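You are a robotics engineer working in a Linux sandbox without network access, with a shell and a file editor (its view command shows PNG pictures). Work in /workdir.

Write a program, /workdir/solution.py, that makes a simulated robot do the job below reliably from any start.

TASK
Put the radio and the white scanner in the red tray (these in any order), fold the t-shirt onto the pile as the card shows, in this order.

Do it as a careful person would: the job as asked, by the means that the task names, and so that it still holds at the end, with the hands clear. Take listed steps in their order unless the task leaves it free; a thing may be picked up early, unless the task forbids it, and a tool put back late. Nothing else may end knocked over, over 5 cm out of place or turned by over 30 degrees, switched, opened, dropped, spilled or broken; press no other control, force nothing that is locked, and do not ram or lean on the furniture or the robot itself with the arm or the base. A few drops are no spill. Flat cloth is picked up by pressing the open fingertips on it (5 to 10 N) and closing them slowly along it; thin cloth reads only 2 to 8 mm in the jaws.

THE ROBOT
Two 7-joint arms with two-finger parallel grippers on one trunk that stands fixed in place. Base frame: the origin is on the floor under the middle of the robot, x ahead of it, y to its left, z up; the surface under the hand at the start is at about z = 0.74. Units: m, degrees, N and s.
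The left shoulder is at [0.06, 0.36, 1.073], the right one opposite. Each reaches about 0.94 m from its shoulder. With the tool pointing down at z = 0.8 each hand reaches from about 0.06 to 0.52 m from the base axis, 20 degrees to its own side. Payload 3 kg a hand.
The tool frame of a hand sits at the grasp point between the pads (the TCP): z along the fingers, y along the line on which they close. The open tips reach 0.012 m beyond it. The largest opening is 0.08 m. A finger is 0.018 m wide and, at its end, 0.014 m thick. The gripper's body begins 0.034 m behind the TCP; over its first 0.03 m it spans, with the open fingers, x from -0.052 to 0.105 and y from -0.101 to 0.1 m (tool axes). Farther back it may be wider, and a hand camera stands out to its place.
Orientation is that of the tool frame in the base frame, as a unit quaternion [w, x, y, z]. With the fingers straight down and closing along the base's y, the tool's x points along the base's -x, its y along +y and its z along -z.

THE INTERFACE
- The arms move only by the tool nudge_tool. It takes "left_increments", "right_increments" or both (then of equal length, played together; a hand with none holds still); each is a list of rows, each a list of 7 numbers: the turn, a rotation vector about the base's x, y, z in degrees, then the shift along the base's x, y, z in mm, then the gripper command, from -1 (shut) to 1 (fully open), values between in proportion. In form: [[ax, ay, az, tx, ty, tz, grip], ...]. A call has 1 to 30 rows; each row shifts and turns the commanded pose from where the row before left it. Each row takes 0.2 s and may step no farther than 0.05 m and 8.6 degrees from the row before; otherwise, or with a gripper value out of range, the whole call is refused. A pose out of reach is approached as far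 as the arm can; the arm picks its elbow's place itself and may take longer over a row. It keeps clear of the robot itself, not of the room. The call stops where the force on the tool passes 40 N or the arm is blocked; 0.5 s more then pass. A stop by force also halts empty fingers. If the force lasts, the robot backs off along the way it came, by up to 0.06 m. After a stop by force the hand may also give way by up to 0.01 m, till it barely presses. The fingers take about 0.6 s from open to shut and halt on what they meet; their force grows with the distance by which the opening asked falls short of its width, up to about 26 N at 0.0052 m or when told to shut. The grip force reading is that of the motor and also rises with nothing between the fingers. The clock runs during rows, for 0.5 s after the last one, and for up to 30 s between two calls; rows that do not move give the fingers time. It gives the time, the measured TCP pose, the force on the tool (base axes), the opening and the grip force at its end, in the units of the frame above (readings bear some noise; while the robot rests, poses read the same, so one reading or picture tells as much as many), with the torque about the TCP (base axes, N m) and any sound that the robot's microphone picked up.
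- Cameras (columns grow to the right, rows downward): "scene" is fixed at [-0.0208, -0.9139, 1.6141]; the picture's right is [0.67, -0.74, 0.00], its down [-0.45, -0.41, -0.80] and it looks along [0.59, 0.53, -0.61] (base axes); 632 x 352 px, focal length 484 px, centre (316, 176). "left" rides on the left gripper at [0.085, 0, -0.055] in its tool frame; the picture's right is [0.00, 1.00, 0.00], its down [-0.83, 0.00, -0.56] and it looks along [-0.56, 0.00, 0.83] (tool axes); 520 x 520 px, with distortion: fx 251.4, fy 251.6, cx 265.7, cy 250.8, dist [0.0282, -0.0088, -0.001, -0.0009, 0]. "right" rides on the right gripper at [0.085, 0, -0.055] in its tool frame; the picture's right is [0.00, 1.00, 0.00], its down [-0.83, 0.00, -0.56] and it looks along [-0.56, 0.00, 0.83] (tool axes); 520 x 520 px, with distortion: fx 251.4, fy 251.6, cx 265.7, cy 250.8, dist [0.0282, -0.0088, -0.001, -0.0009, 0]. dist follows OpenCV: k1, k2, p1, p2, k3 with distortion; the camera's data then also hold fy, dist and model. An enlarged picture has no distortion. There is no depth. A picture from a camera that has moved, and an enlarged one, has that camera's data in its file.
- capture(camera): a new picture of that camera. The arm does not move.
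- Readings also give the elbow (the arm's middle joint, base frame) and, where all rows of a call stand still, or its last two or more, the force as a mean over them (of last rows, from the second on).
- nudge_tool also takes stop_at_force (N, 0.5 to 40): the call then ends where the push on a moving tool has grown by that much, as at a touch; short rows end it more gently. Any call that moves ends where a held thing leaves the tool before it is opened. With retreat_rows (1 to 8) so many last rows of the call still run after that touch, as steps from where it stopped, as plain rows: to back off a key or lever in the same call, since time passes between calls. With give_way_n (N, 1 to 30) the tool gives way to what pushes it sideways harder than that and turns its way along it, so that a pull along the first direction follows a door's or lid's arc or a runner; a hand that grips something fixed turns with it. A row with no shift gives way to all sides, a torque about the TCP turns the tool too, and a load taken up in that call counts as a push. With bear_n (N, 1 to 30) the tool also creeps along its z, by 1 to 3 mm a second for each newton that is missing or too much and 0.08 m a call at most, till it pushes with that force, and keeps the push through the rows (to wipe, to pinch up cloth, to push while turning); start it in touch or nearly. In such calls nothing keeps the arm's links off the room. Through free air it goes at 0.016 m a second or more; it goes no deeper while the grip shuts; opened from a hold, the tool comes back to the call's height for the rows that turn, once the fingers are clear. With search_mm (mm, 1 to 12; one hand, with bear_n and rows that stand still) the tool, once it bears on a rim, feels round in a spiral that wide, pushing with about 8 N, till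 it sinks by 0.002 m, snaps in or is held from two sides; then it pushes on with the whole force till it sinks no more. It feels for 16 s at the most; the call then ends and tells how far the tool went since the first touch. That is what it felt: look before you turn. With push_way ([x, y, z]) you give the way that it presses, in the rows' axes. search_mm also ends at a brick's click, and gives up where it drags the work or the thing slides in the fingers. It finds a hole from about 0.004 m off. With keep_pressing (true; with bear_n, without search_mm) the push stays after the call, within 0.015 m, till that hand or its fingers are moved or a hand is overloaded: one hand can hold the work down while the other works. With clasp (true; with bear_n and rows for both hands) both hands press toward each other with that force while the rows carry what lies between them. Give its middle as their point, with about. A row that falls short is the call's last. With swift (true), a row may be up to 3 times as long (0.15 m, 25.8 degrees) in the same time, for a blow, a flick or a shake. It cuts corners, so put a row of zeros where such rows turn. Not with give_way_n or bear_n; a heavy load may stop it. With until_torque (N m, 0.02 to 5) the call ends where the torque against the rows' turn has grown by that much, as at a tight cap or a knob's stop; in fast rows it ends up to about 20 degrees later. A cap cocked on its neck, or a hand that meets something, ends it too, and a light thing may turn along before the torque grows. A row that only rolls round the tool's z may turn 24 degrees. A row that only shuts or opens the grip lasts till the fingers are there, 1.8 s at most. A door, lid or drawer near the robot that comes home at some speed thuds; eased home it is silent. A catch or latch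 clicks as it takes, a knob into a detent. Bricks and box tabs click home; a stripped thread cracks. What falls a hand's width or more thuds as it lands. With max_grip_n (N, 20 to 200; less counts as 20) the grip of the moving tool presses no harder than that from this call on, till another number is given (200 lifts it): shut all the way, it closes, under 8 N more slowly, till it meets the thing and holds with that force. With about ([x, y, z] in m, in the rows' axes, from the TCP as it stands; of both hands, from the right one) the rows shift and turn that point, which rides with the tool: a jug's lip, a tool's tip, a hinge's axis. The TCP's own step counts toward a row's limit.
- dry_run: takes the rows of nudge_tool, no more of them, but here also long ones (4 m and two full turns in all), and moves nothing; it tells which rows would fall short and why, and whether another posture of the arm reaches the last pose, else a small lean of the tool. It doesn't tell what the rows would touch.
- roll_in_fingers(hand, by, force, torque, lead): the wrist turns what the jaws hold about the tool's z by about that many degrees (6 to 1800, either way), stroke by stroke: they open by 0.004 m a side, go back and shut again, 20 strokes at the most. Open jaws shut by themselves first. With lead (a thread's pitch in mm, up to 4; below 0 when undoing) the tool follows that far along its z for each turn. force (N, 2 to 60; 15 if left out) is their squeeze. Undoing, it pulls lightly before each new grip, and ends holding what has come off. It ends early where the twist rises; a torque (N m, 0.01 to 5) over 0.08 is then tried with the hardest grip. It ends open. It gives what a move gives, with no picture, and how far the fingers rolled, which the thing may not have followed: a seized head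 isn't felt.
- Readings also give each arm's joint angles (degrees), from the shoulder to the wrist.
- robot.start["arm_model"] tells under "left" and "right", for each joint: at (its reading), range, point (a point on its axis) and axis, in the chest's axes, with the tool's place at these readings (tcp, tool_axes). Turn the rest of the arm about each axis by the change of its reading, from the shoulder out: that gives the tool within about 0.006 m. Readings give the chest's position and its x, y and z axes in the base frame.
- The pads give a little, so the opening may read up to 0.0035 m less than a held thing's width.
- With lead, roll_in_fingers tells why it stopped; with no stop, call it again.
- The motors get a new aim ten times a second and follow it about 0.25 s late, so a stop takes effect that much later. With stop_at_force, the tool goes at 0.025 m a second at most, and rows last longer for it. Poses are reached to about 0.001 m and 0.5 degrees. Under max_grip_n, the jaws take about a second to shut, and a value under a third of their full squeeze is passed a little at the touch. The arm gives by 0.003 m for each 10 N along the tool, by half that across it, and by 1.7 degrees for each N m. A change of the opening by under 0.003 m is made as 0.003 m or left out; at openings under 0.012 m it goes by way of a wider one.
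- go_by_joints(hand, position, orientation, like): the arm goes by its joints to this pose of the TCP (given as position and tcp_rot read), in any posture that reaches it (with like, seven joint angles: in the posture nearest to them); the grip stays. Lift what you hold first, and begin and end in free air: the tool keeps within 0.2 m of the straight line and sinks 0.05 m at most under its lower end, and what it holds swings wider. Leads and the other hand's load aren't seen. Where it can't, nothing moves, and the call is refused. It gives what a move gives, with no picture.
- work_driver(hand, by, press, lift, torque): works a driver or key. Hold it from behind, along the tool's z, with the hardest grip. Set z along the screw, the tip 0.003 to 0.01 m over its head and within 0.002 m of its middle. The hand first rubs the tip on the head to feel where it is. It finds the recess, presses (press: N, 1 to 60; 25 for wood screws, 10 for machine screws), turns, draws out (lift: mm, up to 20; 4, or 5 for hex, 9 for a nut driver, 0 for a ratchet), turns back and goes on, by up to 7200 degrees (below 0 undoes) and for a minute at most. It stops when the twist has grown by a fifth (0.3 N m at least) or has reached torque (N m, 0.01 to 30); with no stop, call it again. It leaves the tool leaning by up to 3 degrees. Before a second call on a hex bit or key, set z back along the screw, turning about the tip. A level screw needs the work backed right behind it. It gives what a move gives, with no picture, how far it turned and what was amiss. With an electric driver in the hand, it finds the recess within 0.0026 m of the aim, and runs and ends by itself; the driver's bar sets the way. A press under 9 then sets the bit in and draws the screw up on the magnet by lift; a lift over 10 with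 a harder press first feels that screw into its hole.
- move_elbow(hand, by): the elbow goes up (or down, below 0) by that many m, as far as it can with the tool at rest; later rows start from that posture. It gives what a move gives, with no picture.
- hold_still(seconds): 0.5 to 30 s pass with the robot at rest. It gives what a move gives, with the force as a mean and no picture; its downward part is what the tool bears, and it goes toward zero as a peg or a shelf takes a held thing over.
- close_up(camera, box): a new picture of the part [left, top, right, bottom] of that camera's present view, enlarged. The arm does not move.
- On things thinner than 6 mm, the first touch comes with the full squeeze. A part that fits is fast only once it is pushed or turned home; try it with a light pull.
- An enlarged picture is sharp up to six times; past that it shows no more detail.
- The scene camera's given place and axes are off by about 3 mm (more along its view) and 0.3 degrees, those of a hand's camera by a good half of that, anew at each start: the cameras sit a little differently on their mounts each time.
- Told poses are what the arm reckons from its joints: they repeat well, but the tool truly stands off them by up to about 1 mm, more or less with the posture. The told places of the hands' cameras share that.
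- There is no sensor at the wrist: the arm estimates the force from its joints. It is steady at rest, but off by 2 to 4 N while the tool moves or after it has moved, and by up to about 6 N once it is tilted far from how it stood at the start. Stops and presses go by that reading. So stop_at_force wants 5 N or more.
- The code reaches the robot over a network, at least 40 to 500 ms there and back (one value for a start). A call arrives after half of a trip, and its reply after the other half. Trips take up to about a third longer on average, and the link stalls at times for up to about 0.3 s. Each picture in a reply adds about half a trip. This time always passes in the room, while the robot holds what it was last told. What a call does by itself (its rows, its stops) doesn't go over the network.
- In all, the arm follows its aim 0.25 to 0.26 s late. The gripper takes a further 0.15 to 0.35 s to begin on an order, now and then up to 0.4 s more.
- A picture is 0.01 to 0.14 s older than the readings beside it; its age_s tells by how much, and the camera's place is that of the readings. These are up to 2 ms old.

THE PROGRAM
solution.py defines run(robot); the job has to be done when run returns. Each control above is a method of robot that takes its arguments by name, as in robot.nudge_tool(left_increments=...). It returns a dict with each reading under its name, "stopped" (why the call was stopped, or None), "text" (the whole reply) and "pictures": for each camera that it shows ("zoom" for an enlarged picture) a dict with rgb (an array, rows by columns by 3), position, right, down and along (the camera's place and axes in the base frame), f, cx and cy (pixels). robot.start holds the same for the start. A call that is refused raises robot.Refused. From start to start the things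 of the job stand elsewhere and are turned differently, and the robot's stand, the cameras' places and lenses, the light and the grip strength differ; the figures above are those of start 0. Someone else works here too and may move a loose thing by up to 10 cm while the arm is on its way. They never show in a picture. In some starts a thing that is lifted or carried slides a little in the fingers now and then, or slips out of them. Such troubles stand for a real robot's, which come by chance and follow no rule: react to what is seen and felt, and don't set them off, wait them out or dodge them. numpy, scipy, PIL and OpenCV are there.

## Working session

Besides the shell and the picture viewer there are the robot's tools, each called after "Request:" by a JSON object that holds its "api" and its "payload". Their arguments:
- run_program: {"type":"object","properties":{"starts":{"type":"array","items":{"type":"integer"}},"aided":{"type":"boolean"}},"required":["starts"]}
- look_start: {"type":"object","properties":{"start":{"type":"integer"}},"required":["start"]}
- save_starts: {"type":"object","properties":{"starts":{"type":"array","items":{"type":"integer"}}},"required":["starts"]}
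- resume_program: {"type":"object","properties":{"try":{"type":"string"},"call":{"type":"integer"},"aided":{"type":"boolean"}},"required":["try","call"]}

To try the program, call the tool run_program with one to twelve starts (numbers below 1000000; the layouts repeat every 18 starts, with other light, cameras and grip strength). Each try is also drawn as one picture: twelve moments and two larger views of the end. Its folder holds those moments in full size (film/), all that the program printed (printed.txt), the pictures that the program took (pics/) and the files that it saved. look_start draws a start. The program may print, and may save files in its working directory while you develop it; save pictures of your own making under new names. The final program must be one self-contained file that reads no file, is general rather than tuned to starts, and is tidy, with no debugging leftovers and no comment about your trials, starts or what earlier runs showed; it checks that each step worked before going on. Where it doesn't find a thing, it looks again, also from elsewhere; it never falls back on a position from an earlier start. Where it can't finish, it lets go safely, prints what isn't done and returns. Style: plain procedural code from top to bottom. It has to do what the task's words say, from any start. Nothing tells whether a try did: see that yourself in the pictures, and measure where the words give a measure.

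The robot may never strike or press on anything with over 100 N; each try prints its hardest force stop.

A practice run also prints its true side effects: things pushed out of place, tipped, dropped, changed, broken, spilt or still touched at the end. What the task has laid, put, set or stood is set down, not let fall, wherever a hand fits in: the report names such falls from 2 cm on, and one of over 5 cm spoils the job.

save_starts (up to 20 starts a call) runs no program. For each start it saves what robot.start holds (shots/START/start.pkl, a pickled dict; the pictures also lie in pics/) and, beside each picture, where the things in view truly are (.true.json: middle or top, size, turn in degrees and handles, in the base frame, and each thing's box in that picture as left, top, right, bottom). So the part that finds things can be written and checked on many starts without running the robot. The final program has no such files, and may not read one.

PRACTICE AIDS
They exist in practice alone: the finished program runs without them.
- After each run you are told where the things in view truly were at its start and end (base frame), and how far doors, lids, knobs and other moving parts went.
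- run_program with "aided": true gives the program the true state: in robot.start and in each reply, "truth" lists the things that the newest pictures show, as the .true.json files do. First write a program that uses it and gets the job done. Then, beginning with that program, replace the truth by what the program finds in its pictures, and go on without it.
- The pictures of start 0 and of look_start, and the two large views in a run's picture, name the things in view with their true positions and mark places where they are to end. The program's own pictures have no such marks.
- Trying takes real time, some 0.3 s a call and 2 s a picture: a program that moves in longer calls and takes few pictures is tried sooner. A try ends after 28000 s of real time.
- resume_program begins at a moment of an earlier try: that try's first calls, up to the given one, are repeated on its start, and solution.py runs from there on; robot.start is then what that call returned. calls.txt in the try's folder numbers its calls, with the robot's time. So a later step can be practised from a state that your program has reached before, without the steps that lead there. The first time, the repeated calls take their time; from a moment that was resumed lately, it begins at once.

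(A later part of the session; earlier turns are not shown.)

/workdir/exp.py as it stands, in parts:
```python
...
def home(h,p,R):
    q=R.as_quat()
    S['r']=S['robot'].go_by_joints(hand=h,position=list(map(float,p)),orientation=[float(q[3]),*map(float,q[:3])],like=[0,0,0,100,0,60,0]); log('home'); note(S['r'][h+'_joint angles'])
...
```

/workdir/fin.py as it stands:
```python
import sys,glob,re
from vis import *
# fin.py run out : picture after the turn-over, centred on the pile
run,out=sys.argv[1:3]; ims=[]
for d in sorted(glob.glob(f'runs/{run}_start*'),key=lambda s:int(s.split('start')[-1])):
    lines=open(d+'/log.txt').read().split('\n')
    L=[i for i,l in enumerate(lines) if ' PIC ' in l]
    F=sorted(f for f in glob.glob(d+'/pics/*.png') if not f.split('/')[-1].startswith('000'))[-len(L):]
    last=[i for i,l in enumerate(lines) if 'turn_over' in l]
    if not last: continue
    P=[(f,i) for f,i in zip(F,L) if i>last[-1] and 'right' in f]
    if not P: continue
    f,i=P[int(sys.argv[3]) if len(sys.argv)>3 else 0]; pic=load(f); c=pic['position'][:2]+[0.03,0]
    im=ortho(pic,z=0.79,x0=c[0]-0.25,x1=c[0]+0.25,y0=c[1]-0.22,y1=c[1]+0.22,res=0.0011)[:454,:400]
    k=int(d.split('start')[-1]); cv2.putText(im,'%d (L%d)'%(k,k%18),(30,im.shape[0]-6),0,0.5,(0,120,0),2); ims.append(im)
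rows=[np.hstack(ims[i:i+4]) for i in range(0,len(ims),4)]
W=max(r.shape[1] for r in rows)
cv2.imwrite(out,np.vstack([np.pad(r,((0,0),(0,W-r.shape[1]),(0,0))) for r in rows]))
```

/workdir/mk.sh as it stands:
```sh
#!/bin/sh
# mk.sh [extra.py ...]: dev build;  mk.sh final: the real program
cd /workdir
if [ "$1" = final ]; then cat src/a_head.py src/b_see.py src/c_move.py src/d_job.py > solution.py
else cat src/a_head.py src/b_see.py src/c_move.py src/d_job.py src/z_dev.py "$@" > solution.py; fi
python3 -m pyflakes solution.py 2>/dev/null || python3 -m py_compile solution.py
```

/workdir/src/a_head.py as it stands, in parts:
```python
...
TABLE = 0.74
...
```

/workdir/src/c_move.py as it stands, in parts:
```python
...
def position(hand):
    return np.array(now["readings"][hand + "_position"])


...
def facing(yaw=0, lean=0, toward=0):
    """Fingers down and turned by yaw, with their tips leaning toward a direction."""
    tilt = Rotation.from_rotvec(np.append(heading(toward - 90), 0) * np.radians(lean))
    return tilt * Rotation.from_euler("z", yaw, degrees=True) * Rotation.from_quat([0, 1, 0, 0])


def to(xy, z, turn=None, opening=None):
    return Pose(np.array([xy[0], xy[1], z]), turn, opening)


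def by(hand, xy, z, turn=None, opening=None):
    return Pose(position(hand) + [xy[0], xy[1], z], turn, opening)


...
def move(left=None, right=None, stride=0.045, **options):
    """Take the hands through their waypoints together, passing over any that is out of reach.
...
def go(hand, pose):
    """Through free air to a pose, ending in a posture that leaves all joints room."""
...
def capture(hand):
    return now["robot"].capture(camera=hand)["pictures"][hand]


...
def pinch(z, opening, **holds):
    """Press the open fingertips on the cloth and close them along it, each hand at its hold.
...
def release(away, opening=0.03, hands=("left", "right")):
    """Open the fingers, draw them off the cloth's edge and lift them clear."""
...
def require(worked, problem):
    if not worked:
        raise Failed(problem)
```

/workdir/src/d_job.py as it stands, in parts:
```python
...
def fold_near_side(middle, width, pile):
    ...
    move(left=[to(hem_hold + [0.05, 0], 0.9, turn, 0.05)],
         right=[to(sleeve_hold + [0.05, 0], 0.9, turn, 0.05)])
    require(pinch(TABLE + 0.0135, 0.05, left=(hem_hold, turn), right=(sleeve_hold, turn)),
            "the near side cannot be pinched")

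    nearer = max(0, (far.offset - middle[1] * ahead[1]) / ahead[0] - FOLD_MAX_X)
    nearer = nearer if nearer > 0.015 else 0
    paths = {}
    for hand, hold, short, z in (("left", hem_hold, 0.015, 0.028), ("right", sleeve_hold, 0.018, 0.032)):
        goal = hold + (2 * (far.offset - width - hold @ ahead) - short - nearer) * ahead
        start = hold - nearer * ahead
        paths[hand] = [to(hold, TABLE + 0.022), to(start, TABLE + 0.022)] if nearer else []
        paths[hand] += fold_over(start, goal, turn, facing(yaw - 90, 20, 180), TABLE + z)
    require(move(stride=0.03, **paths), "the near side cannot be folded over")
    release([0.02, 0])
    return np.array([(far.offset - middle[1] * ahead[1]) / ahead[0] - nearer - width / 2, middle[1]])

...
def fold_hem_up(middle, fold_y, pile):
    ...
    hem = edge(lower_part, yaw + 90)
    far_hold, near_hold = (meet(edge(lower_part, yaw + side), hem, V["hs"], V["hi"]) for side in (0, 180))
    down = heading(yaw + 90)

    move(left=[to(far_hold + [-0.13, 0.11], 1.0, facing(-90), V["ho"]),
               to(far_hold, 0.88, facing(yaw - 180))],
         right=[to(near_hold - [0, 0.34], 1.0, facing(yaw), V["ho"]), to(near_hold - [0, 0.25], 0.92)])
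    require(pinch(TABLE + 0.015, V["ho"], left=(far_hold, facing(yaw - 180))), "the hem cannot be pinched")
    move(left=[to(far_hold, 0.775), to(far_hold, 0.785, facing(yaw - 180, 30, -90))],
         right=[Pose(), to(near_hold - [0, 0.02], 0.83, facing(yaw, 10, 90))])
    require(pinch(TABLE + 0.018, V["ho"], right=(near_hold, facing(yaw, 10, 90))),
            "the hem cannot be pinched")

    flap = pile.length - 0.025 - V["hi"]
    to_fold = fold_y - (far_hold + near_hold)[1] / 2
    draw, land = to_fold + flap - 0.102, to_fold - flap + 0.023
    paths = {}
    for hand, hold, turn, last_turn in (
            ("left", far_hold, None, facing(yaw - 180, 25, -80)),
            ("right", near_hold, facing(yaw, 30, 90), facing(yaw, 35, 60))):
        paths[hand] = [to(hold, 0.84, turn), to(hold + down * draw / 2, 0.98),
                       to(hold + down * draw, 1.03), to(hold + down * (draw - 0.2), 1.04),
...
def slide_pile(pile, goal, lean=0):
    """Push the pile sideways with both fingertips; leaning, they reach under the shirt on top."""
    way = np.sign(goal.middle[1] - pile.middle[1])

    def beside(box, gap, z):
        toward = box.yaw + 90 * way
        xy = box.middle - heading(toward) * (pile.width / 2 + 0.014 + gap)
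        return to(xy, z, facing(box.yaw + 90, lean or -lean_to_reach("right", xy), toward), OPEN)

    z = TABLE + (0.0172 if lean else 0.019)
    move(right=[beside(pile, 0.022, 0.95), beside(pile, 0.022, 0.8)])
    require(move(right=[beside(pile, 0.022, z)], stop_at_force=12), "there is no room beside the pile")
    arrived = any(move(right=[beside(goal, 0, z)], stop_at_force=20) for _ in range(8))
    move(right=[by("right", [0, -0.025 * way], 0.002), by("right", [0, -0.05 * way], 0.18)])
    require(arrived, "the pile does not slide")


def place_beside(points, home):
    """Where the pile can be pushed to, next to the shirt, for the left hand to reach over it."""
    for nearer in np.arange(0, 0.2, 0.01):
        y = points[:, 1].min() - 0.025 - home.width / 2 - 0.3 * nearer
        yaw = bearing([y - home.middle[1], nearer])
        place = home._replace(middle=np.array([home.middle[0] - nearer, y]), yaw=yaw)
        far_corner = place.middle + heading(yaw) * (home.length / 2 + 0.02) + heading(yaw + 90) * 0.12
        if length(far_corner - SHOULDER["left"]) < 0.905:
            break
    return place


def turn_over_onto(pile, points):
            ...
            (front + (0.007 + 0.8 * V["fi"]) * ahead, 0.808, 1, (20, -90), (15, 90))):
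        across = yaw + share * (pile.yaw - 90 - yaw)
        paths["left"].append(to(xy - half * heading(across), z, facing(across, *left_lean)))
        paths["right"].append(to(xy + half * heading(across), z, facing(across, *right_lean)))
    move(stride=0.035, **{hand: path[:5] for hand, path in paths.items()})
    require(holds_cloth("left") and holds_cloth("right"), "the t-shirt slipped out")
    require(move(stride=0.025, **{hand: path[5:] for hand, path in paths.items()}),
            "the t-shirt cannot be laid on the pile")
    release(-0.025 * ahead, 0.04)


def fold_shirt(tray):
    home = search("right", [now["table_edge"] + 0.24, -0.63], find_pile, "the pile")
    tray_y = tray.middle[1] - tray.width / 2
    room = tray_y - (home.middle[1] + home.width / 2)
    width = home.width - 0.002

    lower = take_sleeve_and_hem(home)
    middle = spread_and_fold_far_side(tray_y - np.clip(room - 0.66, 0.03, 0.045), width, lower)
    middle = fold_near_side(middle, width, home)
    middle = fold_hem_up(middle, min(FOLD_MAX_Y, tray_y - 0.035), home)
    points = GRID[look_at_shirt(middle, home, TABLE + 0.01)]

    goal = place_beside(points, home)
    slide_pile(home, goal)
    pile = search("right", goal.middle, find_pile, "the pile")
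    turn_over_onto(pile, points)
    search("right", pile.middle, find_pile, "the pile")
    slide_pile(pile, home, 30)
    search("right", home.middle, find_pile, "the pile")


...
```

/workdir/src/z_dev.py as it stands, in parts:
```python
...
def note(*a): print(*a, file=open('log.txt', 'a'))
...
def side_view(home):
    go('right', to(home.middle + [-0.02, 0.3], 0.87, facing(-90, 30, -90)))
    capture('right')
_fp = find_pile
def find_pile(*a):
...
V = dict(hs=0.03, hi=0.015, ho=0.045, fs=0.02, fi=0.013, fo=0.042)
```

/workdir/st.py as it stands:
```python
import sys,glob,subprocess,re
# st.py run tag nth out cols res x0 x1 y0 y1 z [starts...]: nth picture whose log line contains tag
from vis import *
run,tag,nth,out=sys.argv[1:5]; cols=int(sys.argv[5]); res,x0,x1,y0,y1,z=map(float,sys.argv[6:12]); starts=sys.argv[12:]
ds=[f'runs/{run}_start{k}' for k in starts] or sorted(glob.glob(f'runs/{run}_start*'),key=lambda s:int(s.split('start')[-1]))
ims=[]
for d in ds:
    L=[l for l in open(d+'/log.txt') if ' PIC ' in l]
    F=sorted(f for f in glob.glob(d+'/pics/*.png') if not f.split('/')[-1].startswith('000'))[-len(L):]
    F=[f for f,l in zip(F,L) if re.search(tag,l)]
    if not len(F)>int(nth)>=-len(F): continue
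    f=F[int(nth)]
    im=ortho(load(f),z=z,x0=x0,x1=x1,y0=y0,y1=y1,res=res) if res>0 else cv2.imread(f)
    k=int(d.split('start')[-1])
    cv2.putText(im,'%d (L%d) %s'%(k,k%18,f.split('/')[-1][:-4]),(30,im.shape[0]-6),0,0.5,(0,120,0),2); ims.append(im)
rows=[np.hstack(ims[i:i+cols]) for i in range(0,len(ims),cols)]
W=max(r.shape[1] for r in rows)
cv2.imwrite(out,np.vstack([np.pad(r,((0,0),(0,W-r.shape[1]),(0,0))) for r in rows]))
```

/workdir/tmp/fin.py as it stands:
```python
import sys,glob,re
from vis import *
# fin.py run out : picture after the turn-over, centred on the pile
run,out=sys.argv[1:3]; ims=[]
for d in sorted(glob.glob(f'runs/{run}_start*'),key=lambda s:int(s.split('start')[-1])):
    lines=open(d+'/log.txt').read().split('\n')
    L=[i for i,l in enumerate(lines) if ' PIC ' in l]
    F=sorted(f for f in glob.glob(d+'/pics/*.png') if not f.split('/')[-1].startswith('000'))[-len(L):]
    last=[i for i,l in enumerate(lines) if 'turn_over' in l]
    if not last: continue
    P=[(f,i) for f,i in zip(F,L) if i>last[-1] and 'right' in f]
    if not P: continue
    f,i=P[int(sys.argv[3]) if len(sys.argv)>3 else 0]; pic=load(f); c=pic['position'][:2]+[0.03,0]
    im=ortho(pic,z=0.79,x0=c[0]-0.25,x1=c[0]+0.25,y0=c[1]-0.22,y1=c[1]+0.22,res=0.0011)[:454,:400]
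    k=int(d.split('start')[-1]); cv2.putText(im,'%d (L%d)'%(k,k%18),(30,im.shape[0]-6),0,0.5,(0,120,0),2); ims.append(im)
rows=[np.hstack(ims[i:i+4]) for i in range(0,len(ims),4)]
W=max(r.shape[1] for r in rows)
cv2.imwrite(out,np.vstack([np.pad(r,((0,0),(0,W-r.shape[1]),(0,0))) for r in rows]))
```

View /workdir/tmp/fin.png

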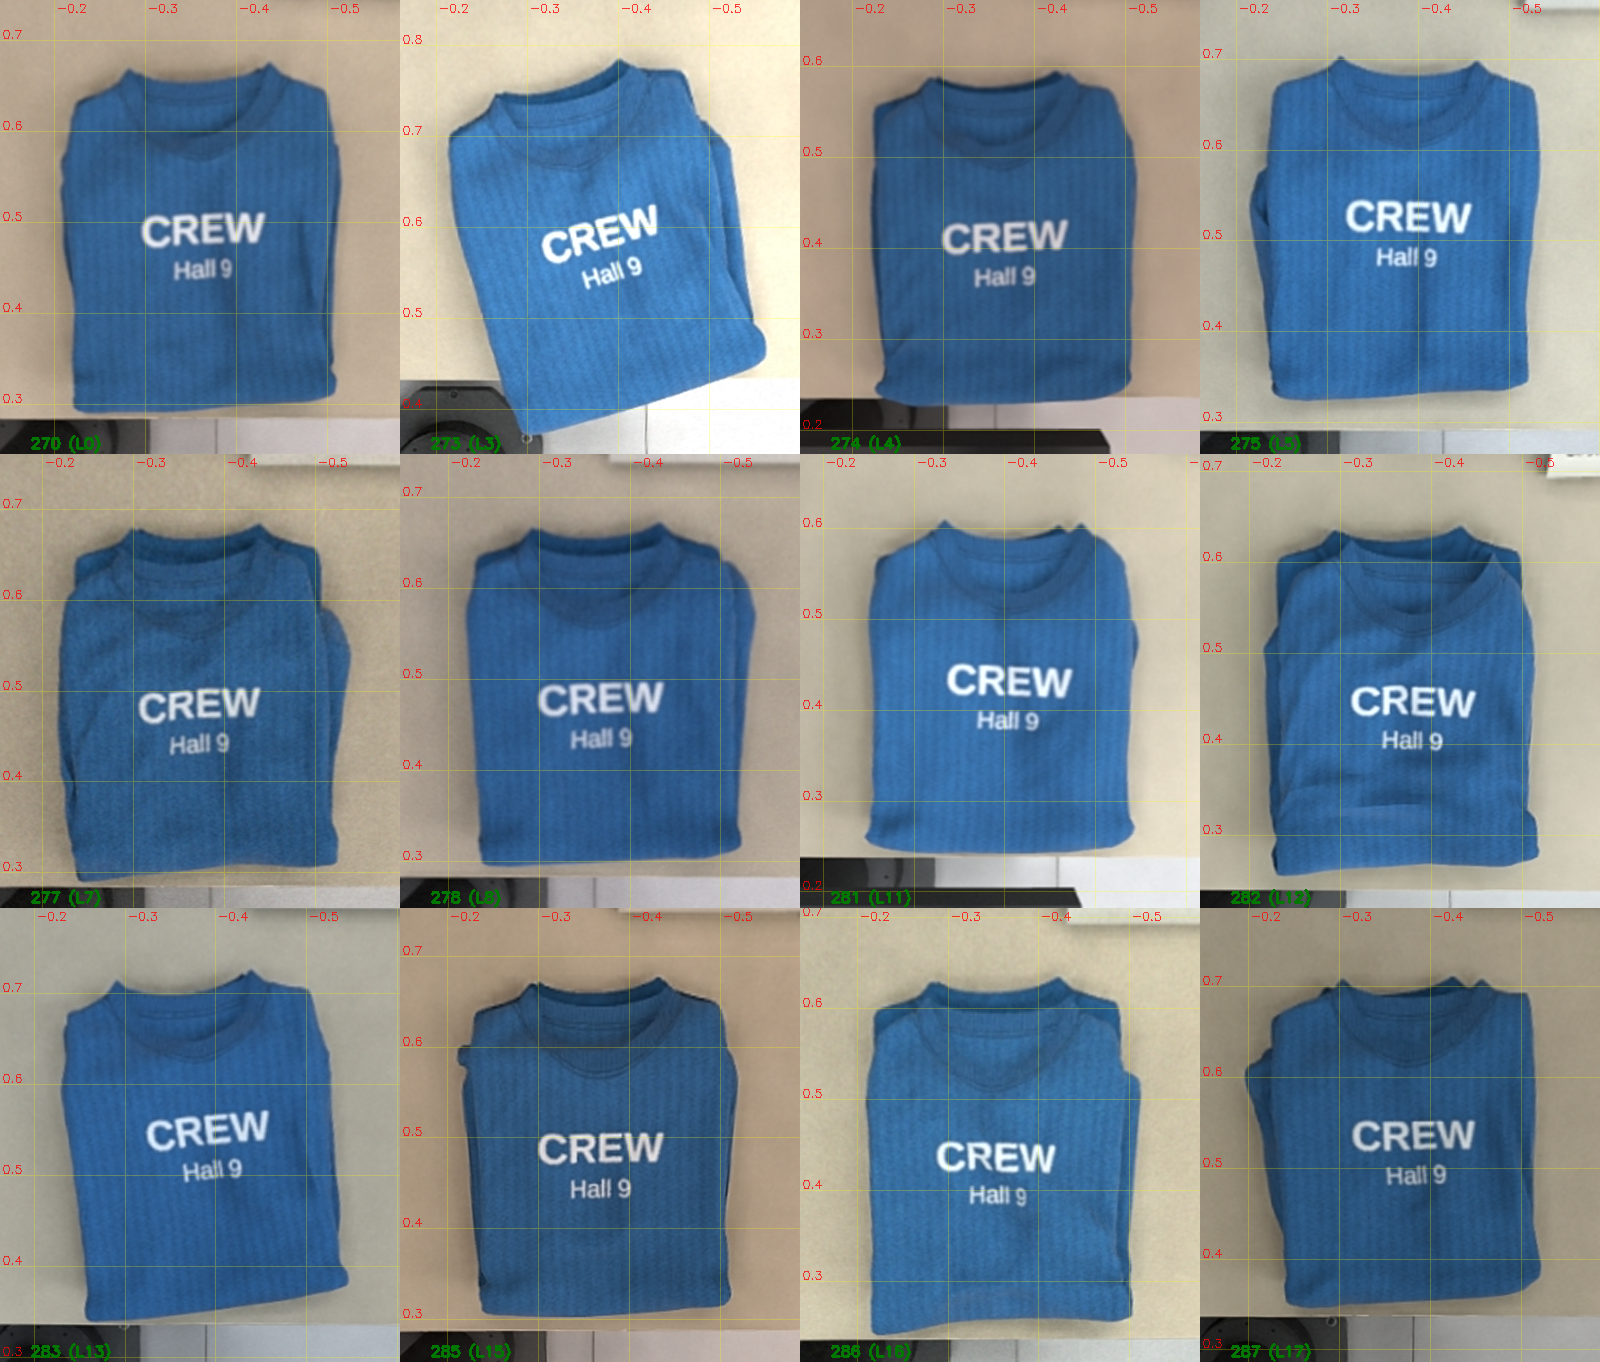

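View /workdir/tmp/pk.png

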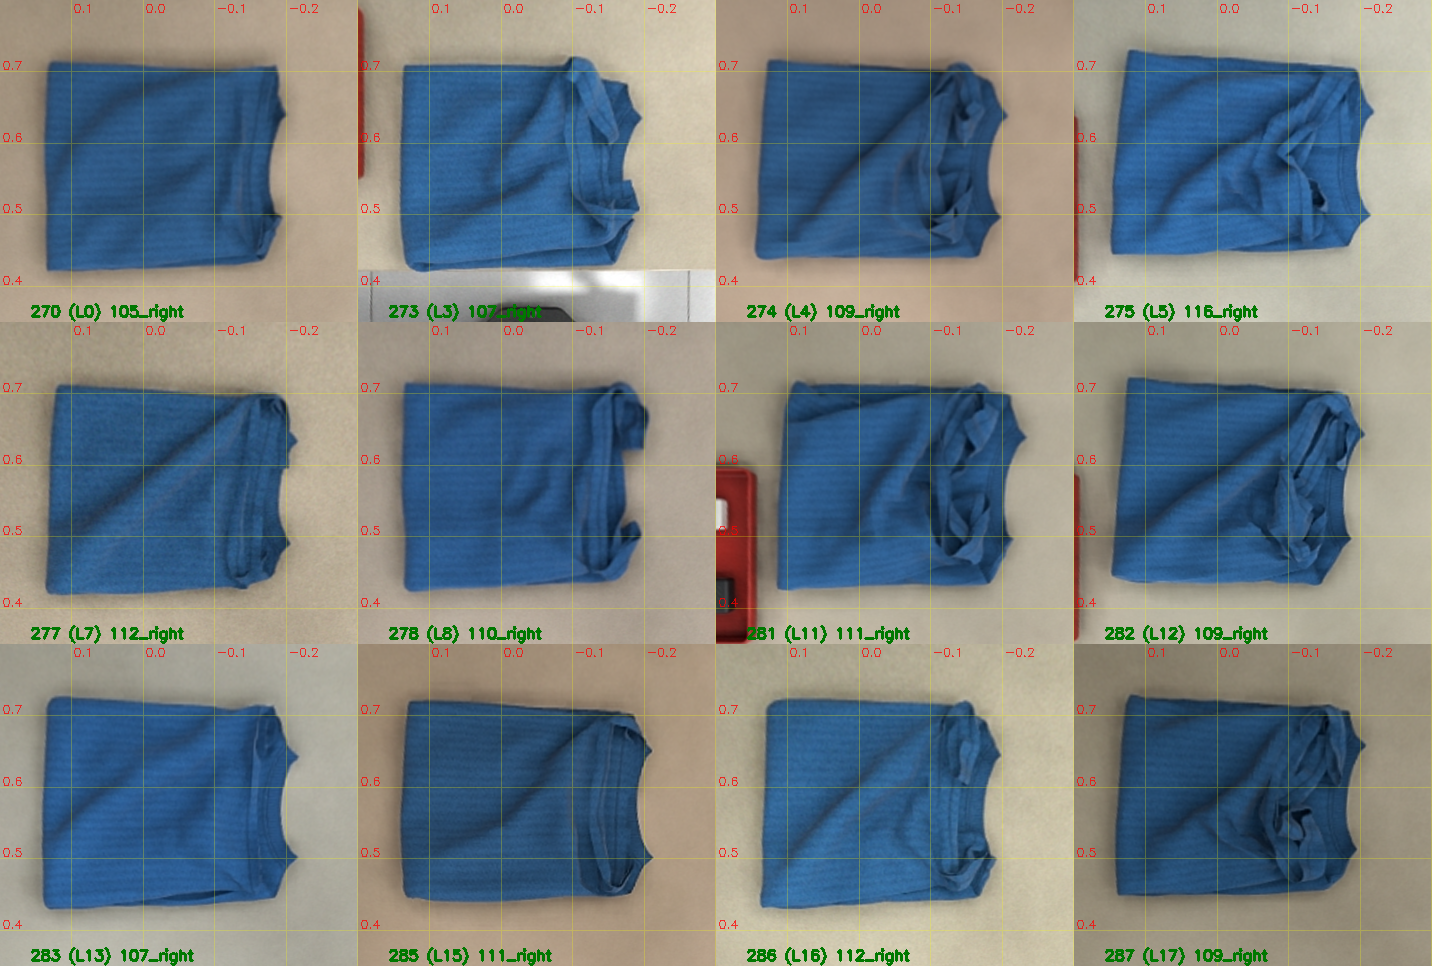

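```bash
cd /workdir
python3 - <<'E'
import cv2,glob,numpy as np
ims=[]
for k in (270,274,275,278,281,283,285,287,277):
    f=sorted(glob.glob(f'runs/020_start{k}/pics/*_right.png'))[-1]
    im=cv2.imread(f)[110:350]; cv2.putText(im,str(k),(5,20),0,0.6,(0,0,255),2); ims.append(im)
cv2.imwrite('tmp/s.png',np.vstack([np.hstack(ims[i:i+3]) for i in (0,3,6)]))
E
```

```text
(no output)
```

View /workdir/tmp/s.png

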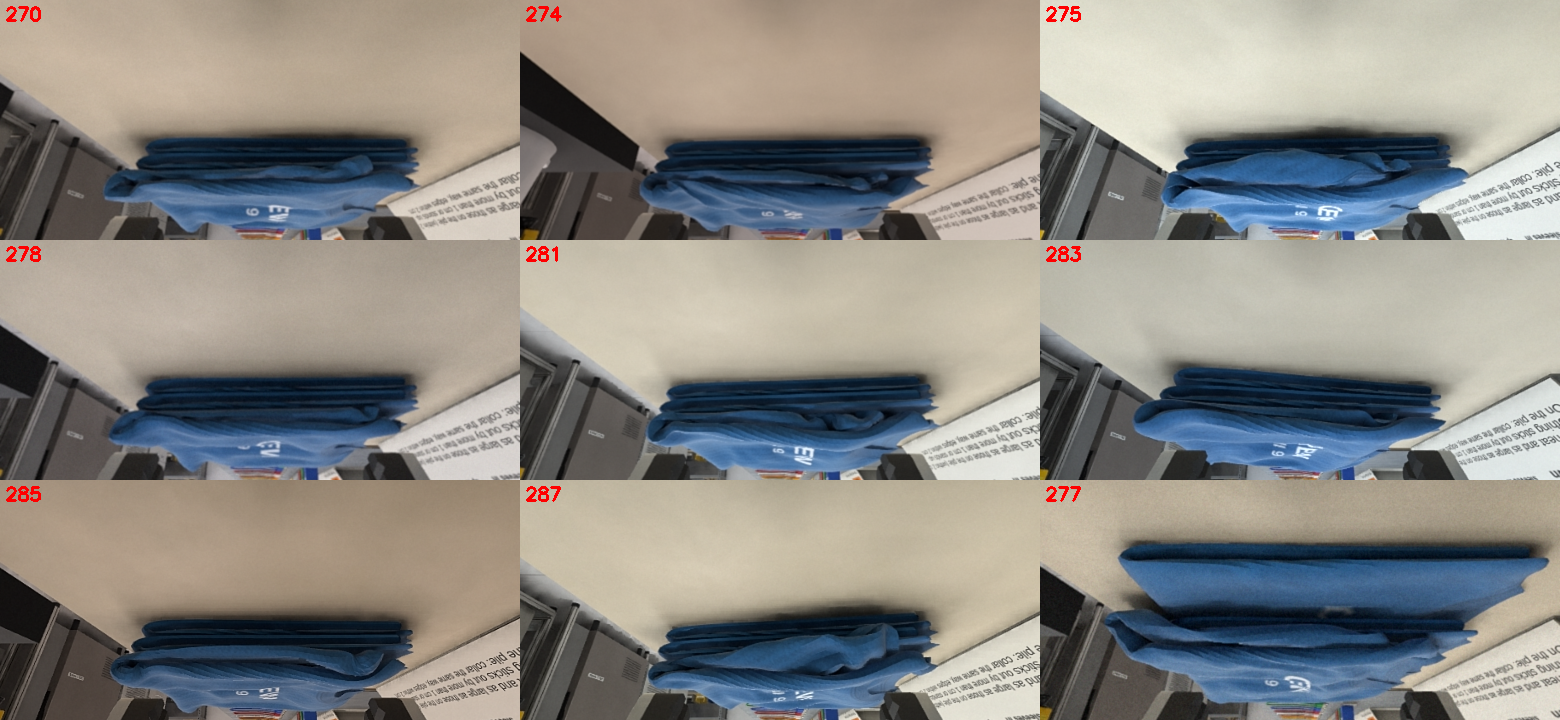

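```bash
cd /workdir; python3 - <<'E'
s=open('src/d_job.py').read()
old=s[s.index('    z = TABLE + (0.0172'):s.index('def place_beside')]
new='''    z = TABLE + (0.0165 if lean else 0.019)
    move(right=[beside(pile, 0.022, 0.95), beside(pile, 0.022, 0.8)])
    require(move(right=[beside(pile, 0.022, z)], stop_at_force=12), "there is no room beside the pile")
    for _ in range(6):
        arrived = move(right=[beside(goal, 0, z)], stop_at_force=20)
        move(right=[to(position("right")[:2] - [0, 0.02 * way], z)])
        if arrived:
            break
    move(right=[by("right", [0, -0.03 * way], 0.18)])
    require(arrived, "the pile does not slide")


'''
s=s.replace(old,new).replace('slide_pile(pile, home, 30)','slide_pile(pile, home, 24)')
s=s.replace('(("left", hem_hold, 0.015, 0.028)','(("left", hem_hold, -0.005, 0.028)')
s=s.replace('flap = pile.length - 0.025 - V["hi"]','flap = pile.length - 0.048')
s=s.replace('facing(yaw - 180, 30, -90))],','facing(yaw - 180, 40 - V["hl"], -90))],').replace('facing(yaw, 10, 90)','facing(yaw, V["hl"], 90)')
s=s.replace('pinch(TABLE + 0.018, V["ho"], right','pinch(TABLE + 0.015 + 0.0003 * V["hl"], V["ho"], right')
s=s.replace('release(-0.025 * ahead, 0.04)','release(-V["rs"] * ahead, V["ro"])')
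open('src/d_job.py','w').write(s)
s=open('src/z_dev.py').read()
s=s.replace("""    go('right', to(home.middle + [-0.02, 0.3], 0.87, facing(-90, 30, -90)))
    capture('right')
""","""    go('right', to(home.middle + [-0.02, 0.27], 0.86, facing(-90, 45, -90)))
    capture('right')
""")
open('src/z_dev.py','w').write(s)
E
cat > tmp/x_var.py <<'E'
def vary(K):
    i = STARTS.index(K)
    V.clear()
    V.update(hs=[0.017,0.012][i//2%2], hi=0.015, ho=0.045, hl=[0,10][i%2], fs=[0.02,0.015][i//6], fi=0.023, fo=0.05)
    V.update(zip(('rs','ro'), [(0.025,0.04),(0.055,0.04),(0.045,0.02)][i % 3]))
    note('VAR', V)
STARTS = [288, 289, 290, 291, 292, 294, 295, 297, 298, 302, 304, 305]
E
./mk.sh tmp/x_var.py
```

```text
(no output)
```

Request:
{"api": "run_program", "payload": {"starts": [288,289,290,291,292,294,295,297,298,302,304,305], "aided": true}}

```text
start 288: the program ran to its end; ended at 317 s after 114 calls; force stops 0; side effects: none; picture: runs/021_start288/film.png
truly, at the start (base frame, m): radio middle [0.536, 0.11, 0.753], turned 100.0 degrees; red tray top [0.52, 0.37, 0.744], turned -90.0 degrees; white scanner middle [0.646, 0.198, 0.751], turned 91.0 degrees; blue t-shirt middle [0.598, -0.207, 0.762], its own corners (two of the hem, then the upper outer ends) [[0.565, -0.283, 0.743], [0.381, -0.166, 0.742], [0.73, 0.066, 0.748], [0.513, -0.348, 0.741]], the middle of its top edge [0.802, -0.24, 0.742], 37% lying open; red tray middle [0.52, 0.37, 0.755], turned -90.0 degrees
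truly, at the end (base frame, m): radio middle [0.574, 0.373, 0.757], turned 90.0 degrees; red tray top [0.52, 0.37, 0.744], turned -90.0 degrees; white scanner middle [0.46, 0.374, 0.755], turned 90.0 degrees; blue t-shirt middle [0.478, -0.631, 0.792], its own corners (two of the hem, then the upper outer ends) [[0.602, -0.567, 0.784], [0.61, -0.723, 0.783], [0.562, -0.704, 0.8], [0.55, -0.54, 0.789]], the middle of its top edge [0.664, -0.624, 0.781], 30% lying open; folded blue t-shirt middle [0.501, -0.626, 0.769], turned -90.0 degrees; folded blue t-shirt middle [0.517, -0.63, 0.749], turned -91.0 degrees; red tray middle [0.52, 0.37, 0.755], turned -90.0 degrees

start 289: the program ran to its end; ended at 273 s after 126 calls; force stops 0; side effects: none; picture: runs/021_start289/film.png
truly, at the start (base frame, m): radio middle [0.487, 0.168, 0.753], turned -1.0 degrees; red tray top [0.52, 0.37, 0.744], turned -90.0 degrees; white scanner middle [0.767, 0.15, 0.751], turned 19.0 degrees; blue t-shirt middle [0.506, -0.213, 0.762], its own corners (two of the hem, then the upper outer ends) [[0.475, -0.29, 0.743], [0.289, -0.177, 0.742], [0.633, 0.062, 0.748], [0.424, -0.356, 0.741]], the middle of its top edge [0.712, -0.243, 0.742], 37% lying open; red tray middle [0.52, 0.37, 0.755], turned -90.0 degrees
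truly, at the end (base frame, m): radio middle [0.463, 0.361, 0.757], turned -91.0 degrees; red tray top [0.52, 0.37, 0.744], turned -90.0 degrees; white scanner middle [0.579, 0.364, 0.755], turned -90.0 degrees; blue t-shirt middle [0.492, -0.56, 0.792], its own corners (two of the hem, then the upper outer ends) [[0.602, -0.505, 0.792], [0.61, -0.639, 0.802], [0.583, -0.641, 0.791], [0.55, -0.464, 0.795]], the middle of its top edge [0.68, -0.525, 0.781], 30% lying open; folded blue t-shirt middle [0.522, -0.555, 0.769], turned -84.0 degrees; folded blue t-shirt middle [0.536, -0.552, 0.749], turned -86.0 degrees; red tray middle [0.52, 0.37, 0.755], turned -90.0 degrees

start 290: the program ran to its end; ended at 286 s after 128 calls; force stops 0; side effects: none; picture: runs/021_start290/film.png
truly, at the start (base frame, m): radio middle [0.3, 0.021, 0.753], turned -95.0 degrees; red tray top [0.47, 0.22, 0.744], turned -90.0 degrees; white scanner middle [0.396, -0.018, 0.751], turned -47.0 degrees; blue t-shirt middle [0.565, -0.345, 0.762], its own corners (two of the hem, then the upper outer ends) [[0.54, -0.424, 0.743], [0.345, -0.327, 0.742], [0.668, -0.06, 0.748], [0.495, -0.494, 0.741]], the middle of its top edge [0.772, -0.357, 0.742], 37% lying open; red tray middle [0.47, 0.22, 0.755], turned -90.0 degrees
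truly, at the end (base frame, m): radio middle [0.416, 0.215, 0.757], turned -90.0 degrees; red tray top [0.47, 0.22, 0.744], turned -90.0 degrees; white scanner middle [0.529, 0.222, 0.755], turned -89.0 degrees; blue t-shirt middle [0.415, -0.744, 0.79], its own corners (two of the hem, then the upper outer ends) [[0.554, -0.656, 0.789], [0.544, -0.869, 0.791], [0.513, -0.832, 0.788], [0.49, -0.647, 0.801]], the middle of its top edge [0.603, -0.74, 0.781], 32% lying open; folded blue t-shirt middle [0.445, -0.741, 0.769], turned -90.0 degrees; folded blue t-shirt middle [0.459, -0.743, 0.749], turned -90.0 degrees

start 291: the program ran to its end; ended at 274 s after 114 calls; force stops 0; side effects: none; picture: runs/021_start291/film.png
truly, at the start (base frame, m): radio middle [0.556, -0.043, 0.753], turned -142.0 degrees; red tray top [0.67, 0.27, 0.744], turned -90.0 degrees; white scanner middle [0.706, 0.06, 0.751], turned -19.0 degrees; blue t-shirt middle [0.7, -0.306, 0.762], its own corners (two of the hem, then the upper outer ends) [[0.667, -0.382, 0.743], [0.484, -0.265, 0.742], [0.834, -0.034, 0.748], [0.615, -0.447, 0.741]], the middle of its top edge [0.905, -0.34, 0.742], 37% lying open; red tray middle [0.67, 0.27, 0.755], turned -90.0 degrees
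truly, at the end (base frame, m): radio middle [0.614, 0.267, 0.757], turned -90.0 degrees; red tray top [0.67, 0.27, 0.744], turned -90.0 degrees; white scanner middle [0.727, 0.272, 0.755], turned -91.0 degrees; blue t-shirt middle [0.633, -0.681, 0.792], its own corners (two of the hem, then the upper outer ends) [[0.738, -0.567, 0.789], [0.77, -0.767, 0.785], [0.736, -0.771, 0.797], [0.682, -0.58, 0.795]], the middle of its top edge [0.817, -0.648, 0.781], 31% lying open; folded blue t-shirt middle [0.66, -0.676, 0.769], turned -83.0 degrees; folded blue t-shirt middle [0.674, -0.672, 0.749], turned -85.0 degrees

start 292: the program ran to its end; ended at 262 s after 119 calls; force stops 0; side effects: none; picture: runs/021_start292/film.png
truly, at the start (base frame, m): radio middle [0.388, 0.159, 0.753], turned 179.0 degrees; red tray top [0.47, 0.42, 0.744], turned -90.0 degrees; white scanner middle [0.627, 0.248, 0.751], turned -118.0 degrees; blue t-shirt middle [0.581, -0.14, 0.762], its own corners (two of the hem, then the upper outer ends) [[0.558, -0.22, 0.743], [0.36, -0.129, 0.742], [0.675, 0.148, 0.748], [0.516, -0.291, 0.741]], the middle of its top edge [0.788, -0.146, 0.742], 37% lying open; red tray middle [0.47, 0.42, 0.755], turned -90.0 degrees
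truly, at the end (base frame, m): radio middle [0.411, 0.422, 0.757], turned 89.0 degrees; red tray top [0.47, 0.42, 0.744], turned -90.0 degrees; white scanner middle [0.525, 0.423, 0.755], turned -90.0 degrees; blue t-shirt middle [0.407, -0.513, 0.793], its own corners (two of the hem, then the upper outer ends) [[0.515, -0.439, 0.787], [0.523, -0.626, 0.785], [0.521, -0.588, 0.79], [0.502, -0.464, 0.797]], the middle of its top edge [0.6, -0.504, 0.781], 30% lying open; folded blue t-shirt middle [0.428, -0.507, 0.769], turned -88.0 degrees; folded blue t-shirt middle [0.443, -0.508, 0.749], turned -89.0 degrees; red tray middle [0.47, 0.42, 0.755], turned -90.0 degrees

start 294: the program ran to its end; ended at 274 s after 118 calls; force stops 0; side effects: none; picture: runs/021_start294/film.png
truly, at the start (base frame, m): radio middle [0.431, 0.11, 0.753], turned 81.0 degrees; red tray top [0.47, 0.37, 0.744], turned -90.0 degrees; white scanner middle [0.606, 0.232, 0.751], turned 73.0 degrees; blue t-shirt middle [0.487, -0.194, 0.762], its own corners (two of the hem, then the upper outer ends) [[0.457, -0.272, 0.743], [0.268, -0.163, 0.742], [0.608, 0.084, 0.748], [0.408, -0.338, 0.741]], the middle of its top edge [0.693, -0.219, 0.742], 37% lying open; red tray middle [0.47, 0.37, 0.755], turned -90.0 degrees
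truly, at the end (base frame, m): radio middle [0.414, 0.372, 0.757], turned 90.0 degrees; red tray top [0.47, 0.37, 0.744], turned -90.0 degrees; white scanner middle [0.528, 0.373, 0.755], turned 90.0 degrees; blue t-shirt middle [0.4, -0.57, 0.791], its own corners (two of the hem, then the upper outer ends) [[0.503, -0.513, 0.802], [0.54, -0.667, 0.783], [0.505, -0.655, 0.797], [0.481, -0.486, 0.789]], the middle of its top edge [0.585, -0.579, 0.781], 29% lying open; folded blue t-shirt middle [0.44, -0.567, 0.769], turned -91.0 degrees; folded blue t-shirt middle [0.456, -0.573, 0.749], turned -93.0 degrees; red tray middle [0.47, 0.37, 0.755], turned -90.0 degrees

start 295: the program ran to its end; ended at 267 s after 114 calls; force stops 0; side effects: none; picture: runs/021_start295/film.png
truly, at the start (base frame, m): radio middle [0.361, 0.122, 0.753], turned -20.0 degrees; red tray top [0.52, 0.37, 0.744], turned -90.0 degrees; white scanner middle [0.706, 0.235, 0.751], turned 152.0 degrees; blue t-shirt middle [0.585, -0.193, 0.762], its own corners (two of the hem, then the upper outer ends) [[0.547, -0.267, 0.742], [0.372, -0.136, 0.742], [0.738, 0.069, 0.748], [0.49, -0.327, 0.741]], the middle of its top edge [0.787, -0.242, 0.742], 37% lying open; red tray middle [0.52, 0.37, 0.755], turned -90.0 degrees; folded blue t-shirt middle [0.516, -0.564, 0.769], turned -92.0 degrees
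truly, at the end (base frame, m): radio middle [0.462, 0.371, 0.757], turned -90.0 degrees; red tray top [0.52, 0.37, 0.744], turned -90.0 degrees; white scanner middle [0.575, 0.375, 0.755], turned 90.0 degrees; blue t-shirt middle [0.488, -0.573, 0.792], its own corners (two of the hem, then the upper outer ends) [[0.601, -0.426, 0.769], [0.615, -0.684, 0.787], [0.585, -0.682, 0.802], [0.586, -0.477, 0.787]], the middle of its top edge [0.679, -0.605, 0.781], 32% lying open; folded blue t-shirt middle [0.513, -0.567, 0.769], turned -93.0 degrees; folded blue t-shirt middle [0.529, -0.575, 0.749], turned -95.0 degrees; red tray middle [0.52, 0.37, 0.755], turned -90.0 degrees

start 297: the program ran to its end; ended at 282 s after 118 calls; force stops 0; side effects: none; picture: runs/021_start297/film.png
truly, at the start (base frame, m): radio middle [0.328, 0.083, 0.753], turned 75.0 degrees; red tray top [0.47, 0.37, 0.744], turned -90.0 degrees; white scanner middle [0.434, 0.077, 0.751], turned 115.0 degrees; blue t-shirt middle [0.489, -0.215, 0.762], its own corners (two of the hem, then the upper outer ends) [[0.457, -0.292, 0.743], [0.272, -0.177, 0.742], [0.618, 0.059, 0.748], [0.406, -0.357, 0.741]], the middle of its top edge [0.694, -0.246, 0.742], 37% lying open; red tray middle [0.47, 0.37, 0.755], turned -90.0 degrees
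truly, at the end (base frame, m): radio middle [0.413, 0.369, 0.757], turned 91.0 degrees; red tray top [0.47, 0.37, 0.744], turned -90.0 degrees; white scanner middle [0.526, 0.37, 0.755], turned 90.0 degrees; blue t-shirt middle [0.429, -0.631, 0.792], its own corners (two of the hem, then the upper outer ends) [[0.533, -0.515, 0.781], [0.575, -0.708, 0.783], [0.537, -0.711, 0.801], [0.512, -0.527, 0.797]], the middle of its top edge [0.62, -0.628, 0.781], 31% lying open; folded blue t-shirt middle [0.452, -0.622, 0.769], turned -83.0 degrees; folded blue t-shirt middle [0.466, -0.617, 0.749], turned -84.0 degrees; red tray middle [0.47, 0.37, 0.755], turned -90.0 degrees

start 298: the program ran to its end; ended at 288 s after 122 calls; force stops 0; side effects: none; picture: runs/021_start298/film.png
truly, at the start (base frame, m): radio middle [0.435, 0.099, 0.753], turned -116.0 degrees; red tray top [0.52, 0.37, 0.744], turned -90.0 degrees; white scanner middle [0.591, 0.206, 0.751], turned 76.0 degrees; blue t-shirt middle [0.547, -0.195, 0.762], its own corners (two of the hem, then the upper outer ends) [[0.516, -0.272, 0.743], [0.328, -0.161, 0.742], [0.671, 0.082, 0.748], [0.466, -0.339, 0.741]], the middle of its top edge [0.752, -0.223, 0.742], 37% lying open; red tray middle [0.52, 0.37, 0.755], turned -90.0 degrees
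truly, at the end (base frame, m): radio middle [0.459, 0.365, 0.757], turned -91.0 degrees; red tray top [0.52, 0.37, 0.744], turned -90.0 degrees; white scanner middle [0.574, 0.373, 0.755], turned 90.0 degrees; blue t-shirt middle [0.478, -0.539, 0.793], its own corners (two of the hem, then the upper outer ends) [[0.605, -0.486, 0.79], [0.594, -0.652, 0.783], [0.554, -0.615, 0.801], [0.562, -0.452, 0.8]], the middle of its top edge [0.655, -0.541, 0.781], 29% lying open; folded blue t-shirt middle [0.511, -0.539, 0.769], turned -95.0 degrees; folded blue t-shirt middle [0.526, -0.552, 0.749], turned -97.0 degrees; red tray middle [0.52, 0.37, 0.755], turned -90.0 degrees

start 302: the program ran to its end; ended at 306 s after 142 calls; force stops 0; side effects: none; picture: runs/021_start302/film.png
truly, at the start (base frame, m): radio middle [0.384, 0.106, 0.753], turned 24.0 degrees; red tray top [0.47, 0.37, 0.744], turned -90.0 degrees; white scanner middle [0.628, 0.19, 0.751], turned 46.0 degrees; blue t-shirt middle [0.527, -0.193, 0.762], its own corners (two of the hem, then the upper outer ends) [[0.492, -0.268, 0.743], [0.312, -0.144, 0.742], [0.671, 0.074, 0.748], [0.437, -0.331, 0.741]], the middle of its top edge [0.731, -0.235, 0.742], 37% lying open; red tray middle [0.47, 0.37, 0.755], turned -90.0 degrees
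truly, at the end (base frame, m): radio middle [0.411, 0.366, 0.757], turned -89.0 degrees; red tray top [0.47, 0.37, 0.744], turned -90.0 degrees; white scanner middle [0.525, 0.37, 0.755], turned 90.0 degrees; blue t-shirt middle [0.429, -0.542, 0.792], its own corners (two of the hem, then the upper outer ends) [[0.547, -0.479, 0.788], [0.577, -0.653, 0.784], [0.519, -0.647, 0.806], [0.508, -0.462, 0.804]], the middle of its top edge [0.61, -0.545, 0.781], 29% lying open; folded blue t-shirt middle [0.451, -0.535, 0.769], turned -89.0 degrees; folded blue t-shirt middle [0.467, -0.539, 0.749], turned -91.0 degrees; red tray middle [0.47, 0.37, 0.755], turned -90.0 degrees

start 304: the program ran to its end; ended at 341 s after 128 calls; force stops 0; side effects: none; picture: runs/021_start304/film.png
truly, at the start (base frame, m): radio middle [0.327, 0.173, 0.753], turned 33.0 degrees; red tray top [0.47, 0.37, 0.744], turned -90.0 degrees; white scanner middle [0.56, 0.154, 0.751], turned -111.0 degrees; blue t-shirt middle [0.464, -0.185, 0.762], its own corners (two of the hem, then the upper outer ends) [[0.422, -0.257, 0.743], [0.254, -0.119, 0.742], [0.628, 0.07, 0.748], [0.363, -0.315, 0.741]], the middle of its top edge [0.663, -0.243, 0.742], 37% lying open; red tray middle [0.47, 0.37, 0.755], turned -90.0 degrees
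truly, at the end (base frame, m): radio middle [0.411, 0.364, 0.757], turned -90.0 degrees; red tray top [0.47, 0.37, 0.744], turned -90.0 degrees; white scanner middle [0.525, 0.372, 0.755], turned -90.0 degrees; blue t-shirt middle [0.439, -0.637, 0.791], its own corners (two of the hem, then the upper outer ends) [[0.572, -0.539, 0.79], [0.556, -0.769, 0.782], [0.536, -0.723, 0.792], [0.519, -0.555, 0.795]], the middle of its top edge [0.633, -0.649, 0.781], 32% lying open; folded blue t-shirt middle [0.462, -0.631, 0.769], turned -92.0 degrees; folded blue t-shirt middle [0.477, -0.638, 0.749], turned -93.0 degrees; red tray middle [0.47, 0.37, 0.755], turned -90.0 degrees

start 305: the program ran to its end; ended at 276 s after 114 calls; force stops 0; side effects: none; picture: runs/021_start305/film.png
truly, at the start (base frame, m): radio middle [0.634, 0.168, 0.753], turned 61.0 degrees; red tray top [0.57, 0.37, 0.744], turned -90.0 degrees; white scanner middle [0.734, 0.228, 0.751], turned 96.0 degrees; blue t-shirt middle [0.577, -0.194, 0.762], its own corners (two of the hem, then the upper outer ends) [[0.54, -0.268, 0.743], [0.363, -0.141, 0.742], [0.724, 0.071, 0.748], [0.485, -0.33, 0.741]], the middle of its top edge [0.78, -0.239, 0.742], 37% lying open; red tray middle [0.57, 0.37, 0.755], turned -90.0 degrees
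truly, at the end (base frame, m): radio middle [0.629, 0.373, 0.757], turned 90.0 degrees; red tray top [0.57, 0.37, 0.744], turned -90.0 degrees; white scanner middle [0.514, 0.376, 0.755], turned 90.0 degrees; blue t-shirt middle [0.525, -0.621, 0.791], its own corners (two of the hem, then the upper outer ends) [[0.645, -0.546, 0.788], [0.668, -0.694, 0.787], [0.616, -0.69, 0.799], [0.597, -0.515, 0.794]], the middle of its top edge [0.707, -0.598, 0.781], 29% lying open; folded blue t-shirt middle [0.559, -0.614, 0.769], turned -83.0 degrees; folded blue t-shirt middle [0.572, -0.608, 0.749], turned -84.0 degrees; red tray middle [0.57, 0.37, 0.755], turned -90.0 degrees
```

```bash
cd /workdir; python3 met.py 021; python3 fin.py 021 tmp/fin.png;  python3 st.py 021 look_at_shir -1 tmp/pk.png 4 0.0014 0.35 0.8 -0.3 0.2 0.75; grep -h -e STOP -e SHORT runs/021*/log.txt | grep -v -e 'stow\|pick_up' | cut -c1-210
```

```text
288 L0 [17 15 45 0 20 23 50 25 40] hem 31/35 fold 68/70 stops 1 short 0
    corners [[-171,-140],[-175,137],[163,-135],[136,139]] neck [163,2] own [[101,59],[109,-97],[61,-78],[49,86]] top 44 | pile moved [ 1. -2.] 0 
289 L1 [17 15 45 10000 20 23 50 55 40] hem 40/27 fold 75/72 stops 1 short 0
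    corners [[-186,-137],[-192,134],[160,-120],[137,139]] neck [160,13] own [[85,41],[79,-93],[52,-92],[37,88]] top 36 | pile moved [ 4. -1.] 1 
290 L2 [12 15 45 0 20 23 50 45 20] hem 30/30 fold 69/66 stops 1 short 0
    corners [[-190,-146],[-194,131],[152,-135],[122,152]] neck [158,1] own [[109,85],[99,-128],[68,-91],[45,94]] top 34 | pile moved [0. 0.] 0 
291 L3 [12 15 45 10000 20 23 50 25 40] hem 30/23 fold 69/71 stops 0 short 0
    corners [[-170,-146],[-185,145],[147,-124],[134,150]] neck [159,9] own [[91,99],[98,-104],[64,-104],[34,93]] top 39 | pile moved [0. 0.] 0 
292 L4 [17 15 45 0 20 23 50 55 40] hem 42/36 fold 70/70 stops 2 short 2
    corners [[-171,-134],[-193,128],[165,-135],[141,142]] neck [172,-3] own [[89,65],[91,-122],[90,-84],[75,40]] top 47 | pile moved [0. 0.] 1 
294 L6 [17 15 45 10000 20 23 50 45 20] hem 43/23 fold 72/75 stops 0 short 1
    corners [[-191,-138],[-215,125],[142,-133],[118,132]] neck [145,-9] own [[62,55],[102,-98],[67,-87],[40,82]] top 33 | pile moved [-1.  0.] 1 
295 L7 [12 15 45 0 15 23 50 25 40] hem 47/25 fold 72/67 stops 0 short 0
    corners [[-174,-142],[-190,132],[146,-162],[148,121]] neck [168,-29] own [[81,145],[108,-112],[78,-111],[68,94]] top 40 | pile moved [-3. -3.] -1 
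297 L9 [12 15 45 10000 15 23 50 55 40] hem 40/20 fold 73/66 stops 0 short 1
    corners [[-187,-141],[-178,147],[142,-157],[148,119]] neck [166,-26] own [[93,96],[112,-100],[74,-99],[71,87]] top 38 | pile moved [3. 1.] -1 
298 L10 [17 15 45 0 15 23 50 45 20] hem 30/37 fold 81/59 stops 0 short 0
    corners [[-190,-138],[-197,131],[152,-115],[125,135]] neck [144,11] own [[89,61],[93,-105],[49,-72],[43,91]] top 40 | pile moved [-8.  0.] 1 
302 L14 [17 15 45 10000 15 23 50 25 40] hem 46/22 fold 75/78 stops 4 short 0
    corners [[-169,-136],[-183,128],[146,-146],[144,135]] neck [159,-13] own [[97,54],[124,-120],[66,-113],[58,72]] top 39 | pile moved [-3. -2.] 1 
304 L16 [12 15 45 0 15 23 50 55 40] hem 26/42 fold 75/68 stops 1 short 0
    corners [[-187,-139],[-182,141],[157,-143],[157,125]] neck [172,-12] own [[107,96],[99,-135],[77,-89],[54,78]] top 36 | pile moved [-1.  1.] 0 
305 L17 [12 15 45 10000 15 23 50 45 20] hem 40/21 fold 71/73 stops 1 short 0
    corners [[-189,-139],[-193,132],[135,-123],[143,118]] neck [149,-2] own [[94,57],[98,-93],[47,-82],[50,94]] top 33 | pile moved [ 5. -3.] -1 
   SHORT right : row 2 (row 2: joint 4 at its end (1 is at the shoulder); short by 0.009 m and 0.0 degrees) [27.8, 48.1, 45.0, 114.6, -70.3, 22.7, 33.7] [-107.7, -68.6, 95.2, 173.9, 90.3, 82.9, -12.4]
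106 turn_over_on:715/release:405 t=233/1559 l [ 0.208 -0.256  0.813] F[0.0, -1.0, -0.9] o0.0524 r [ 0.226 -0.497  0.812] F[1.3, 0.5, -1.4] o0.0398 STOP stopped in row 1 (left hand): the arm was blocked (arm nea
   SHORT left : row 1 (row 1: the arm would meet the other arm; short by 0.019 m and 0.0 degrees) | right : row 1 (row 1: joint 4 at its end (1 is at the shoulder); short by 0.023 m and 0.0 degrees) [27.8, 48.2
   SHORT left : row 6 (row 6: the arm would meet the other arm; short by 0.011 m and 0.0 degrees) [11.7, 39.1, 59.7, 121.7, -55.9, 28.0, 20.6] [-100.0, -53.7, 61.7, 168.7, 55.6, 74.6, -0.5]
   SHORT left : row 5 (row 5: the arm would meet the other arm; short by 0.027 m and 0.0 degrees) [20.5, 42.4, 52.5, 118.5, -61.6, 25.9, 26.6] [-104.7, -60.4, 69.7, 171.5, 64.3, 78.4, -7.2]
119 slide_pile:660               t=323/1933 r [ 0.464 -0.44   0.757] F[-1.4, 0.4, -0.3] o0.0799 STOP stopped in row 7 (right hand): the force on the tool changed by as much as was asked; the commanded pose now 
```

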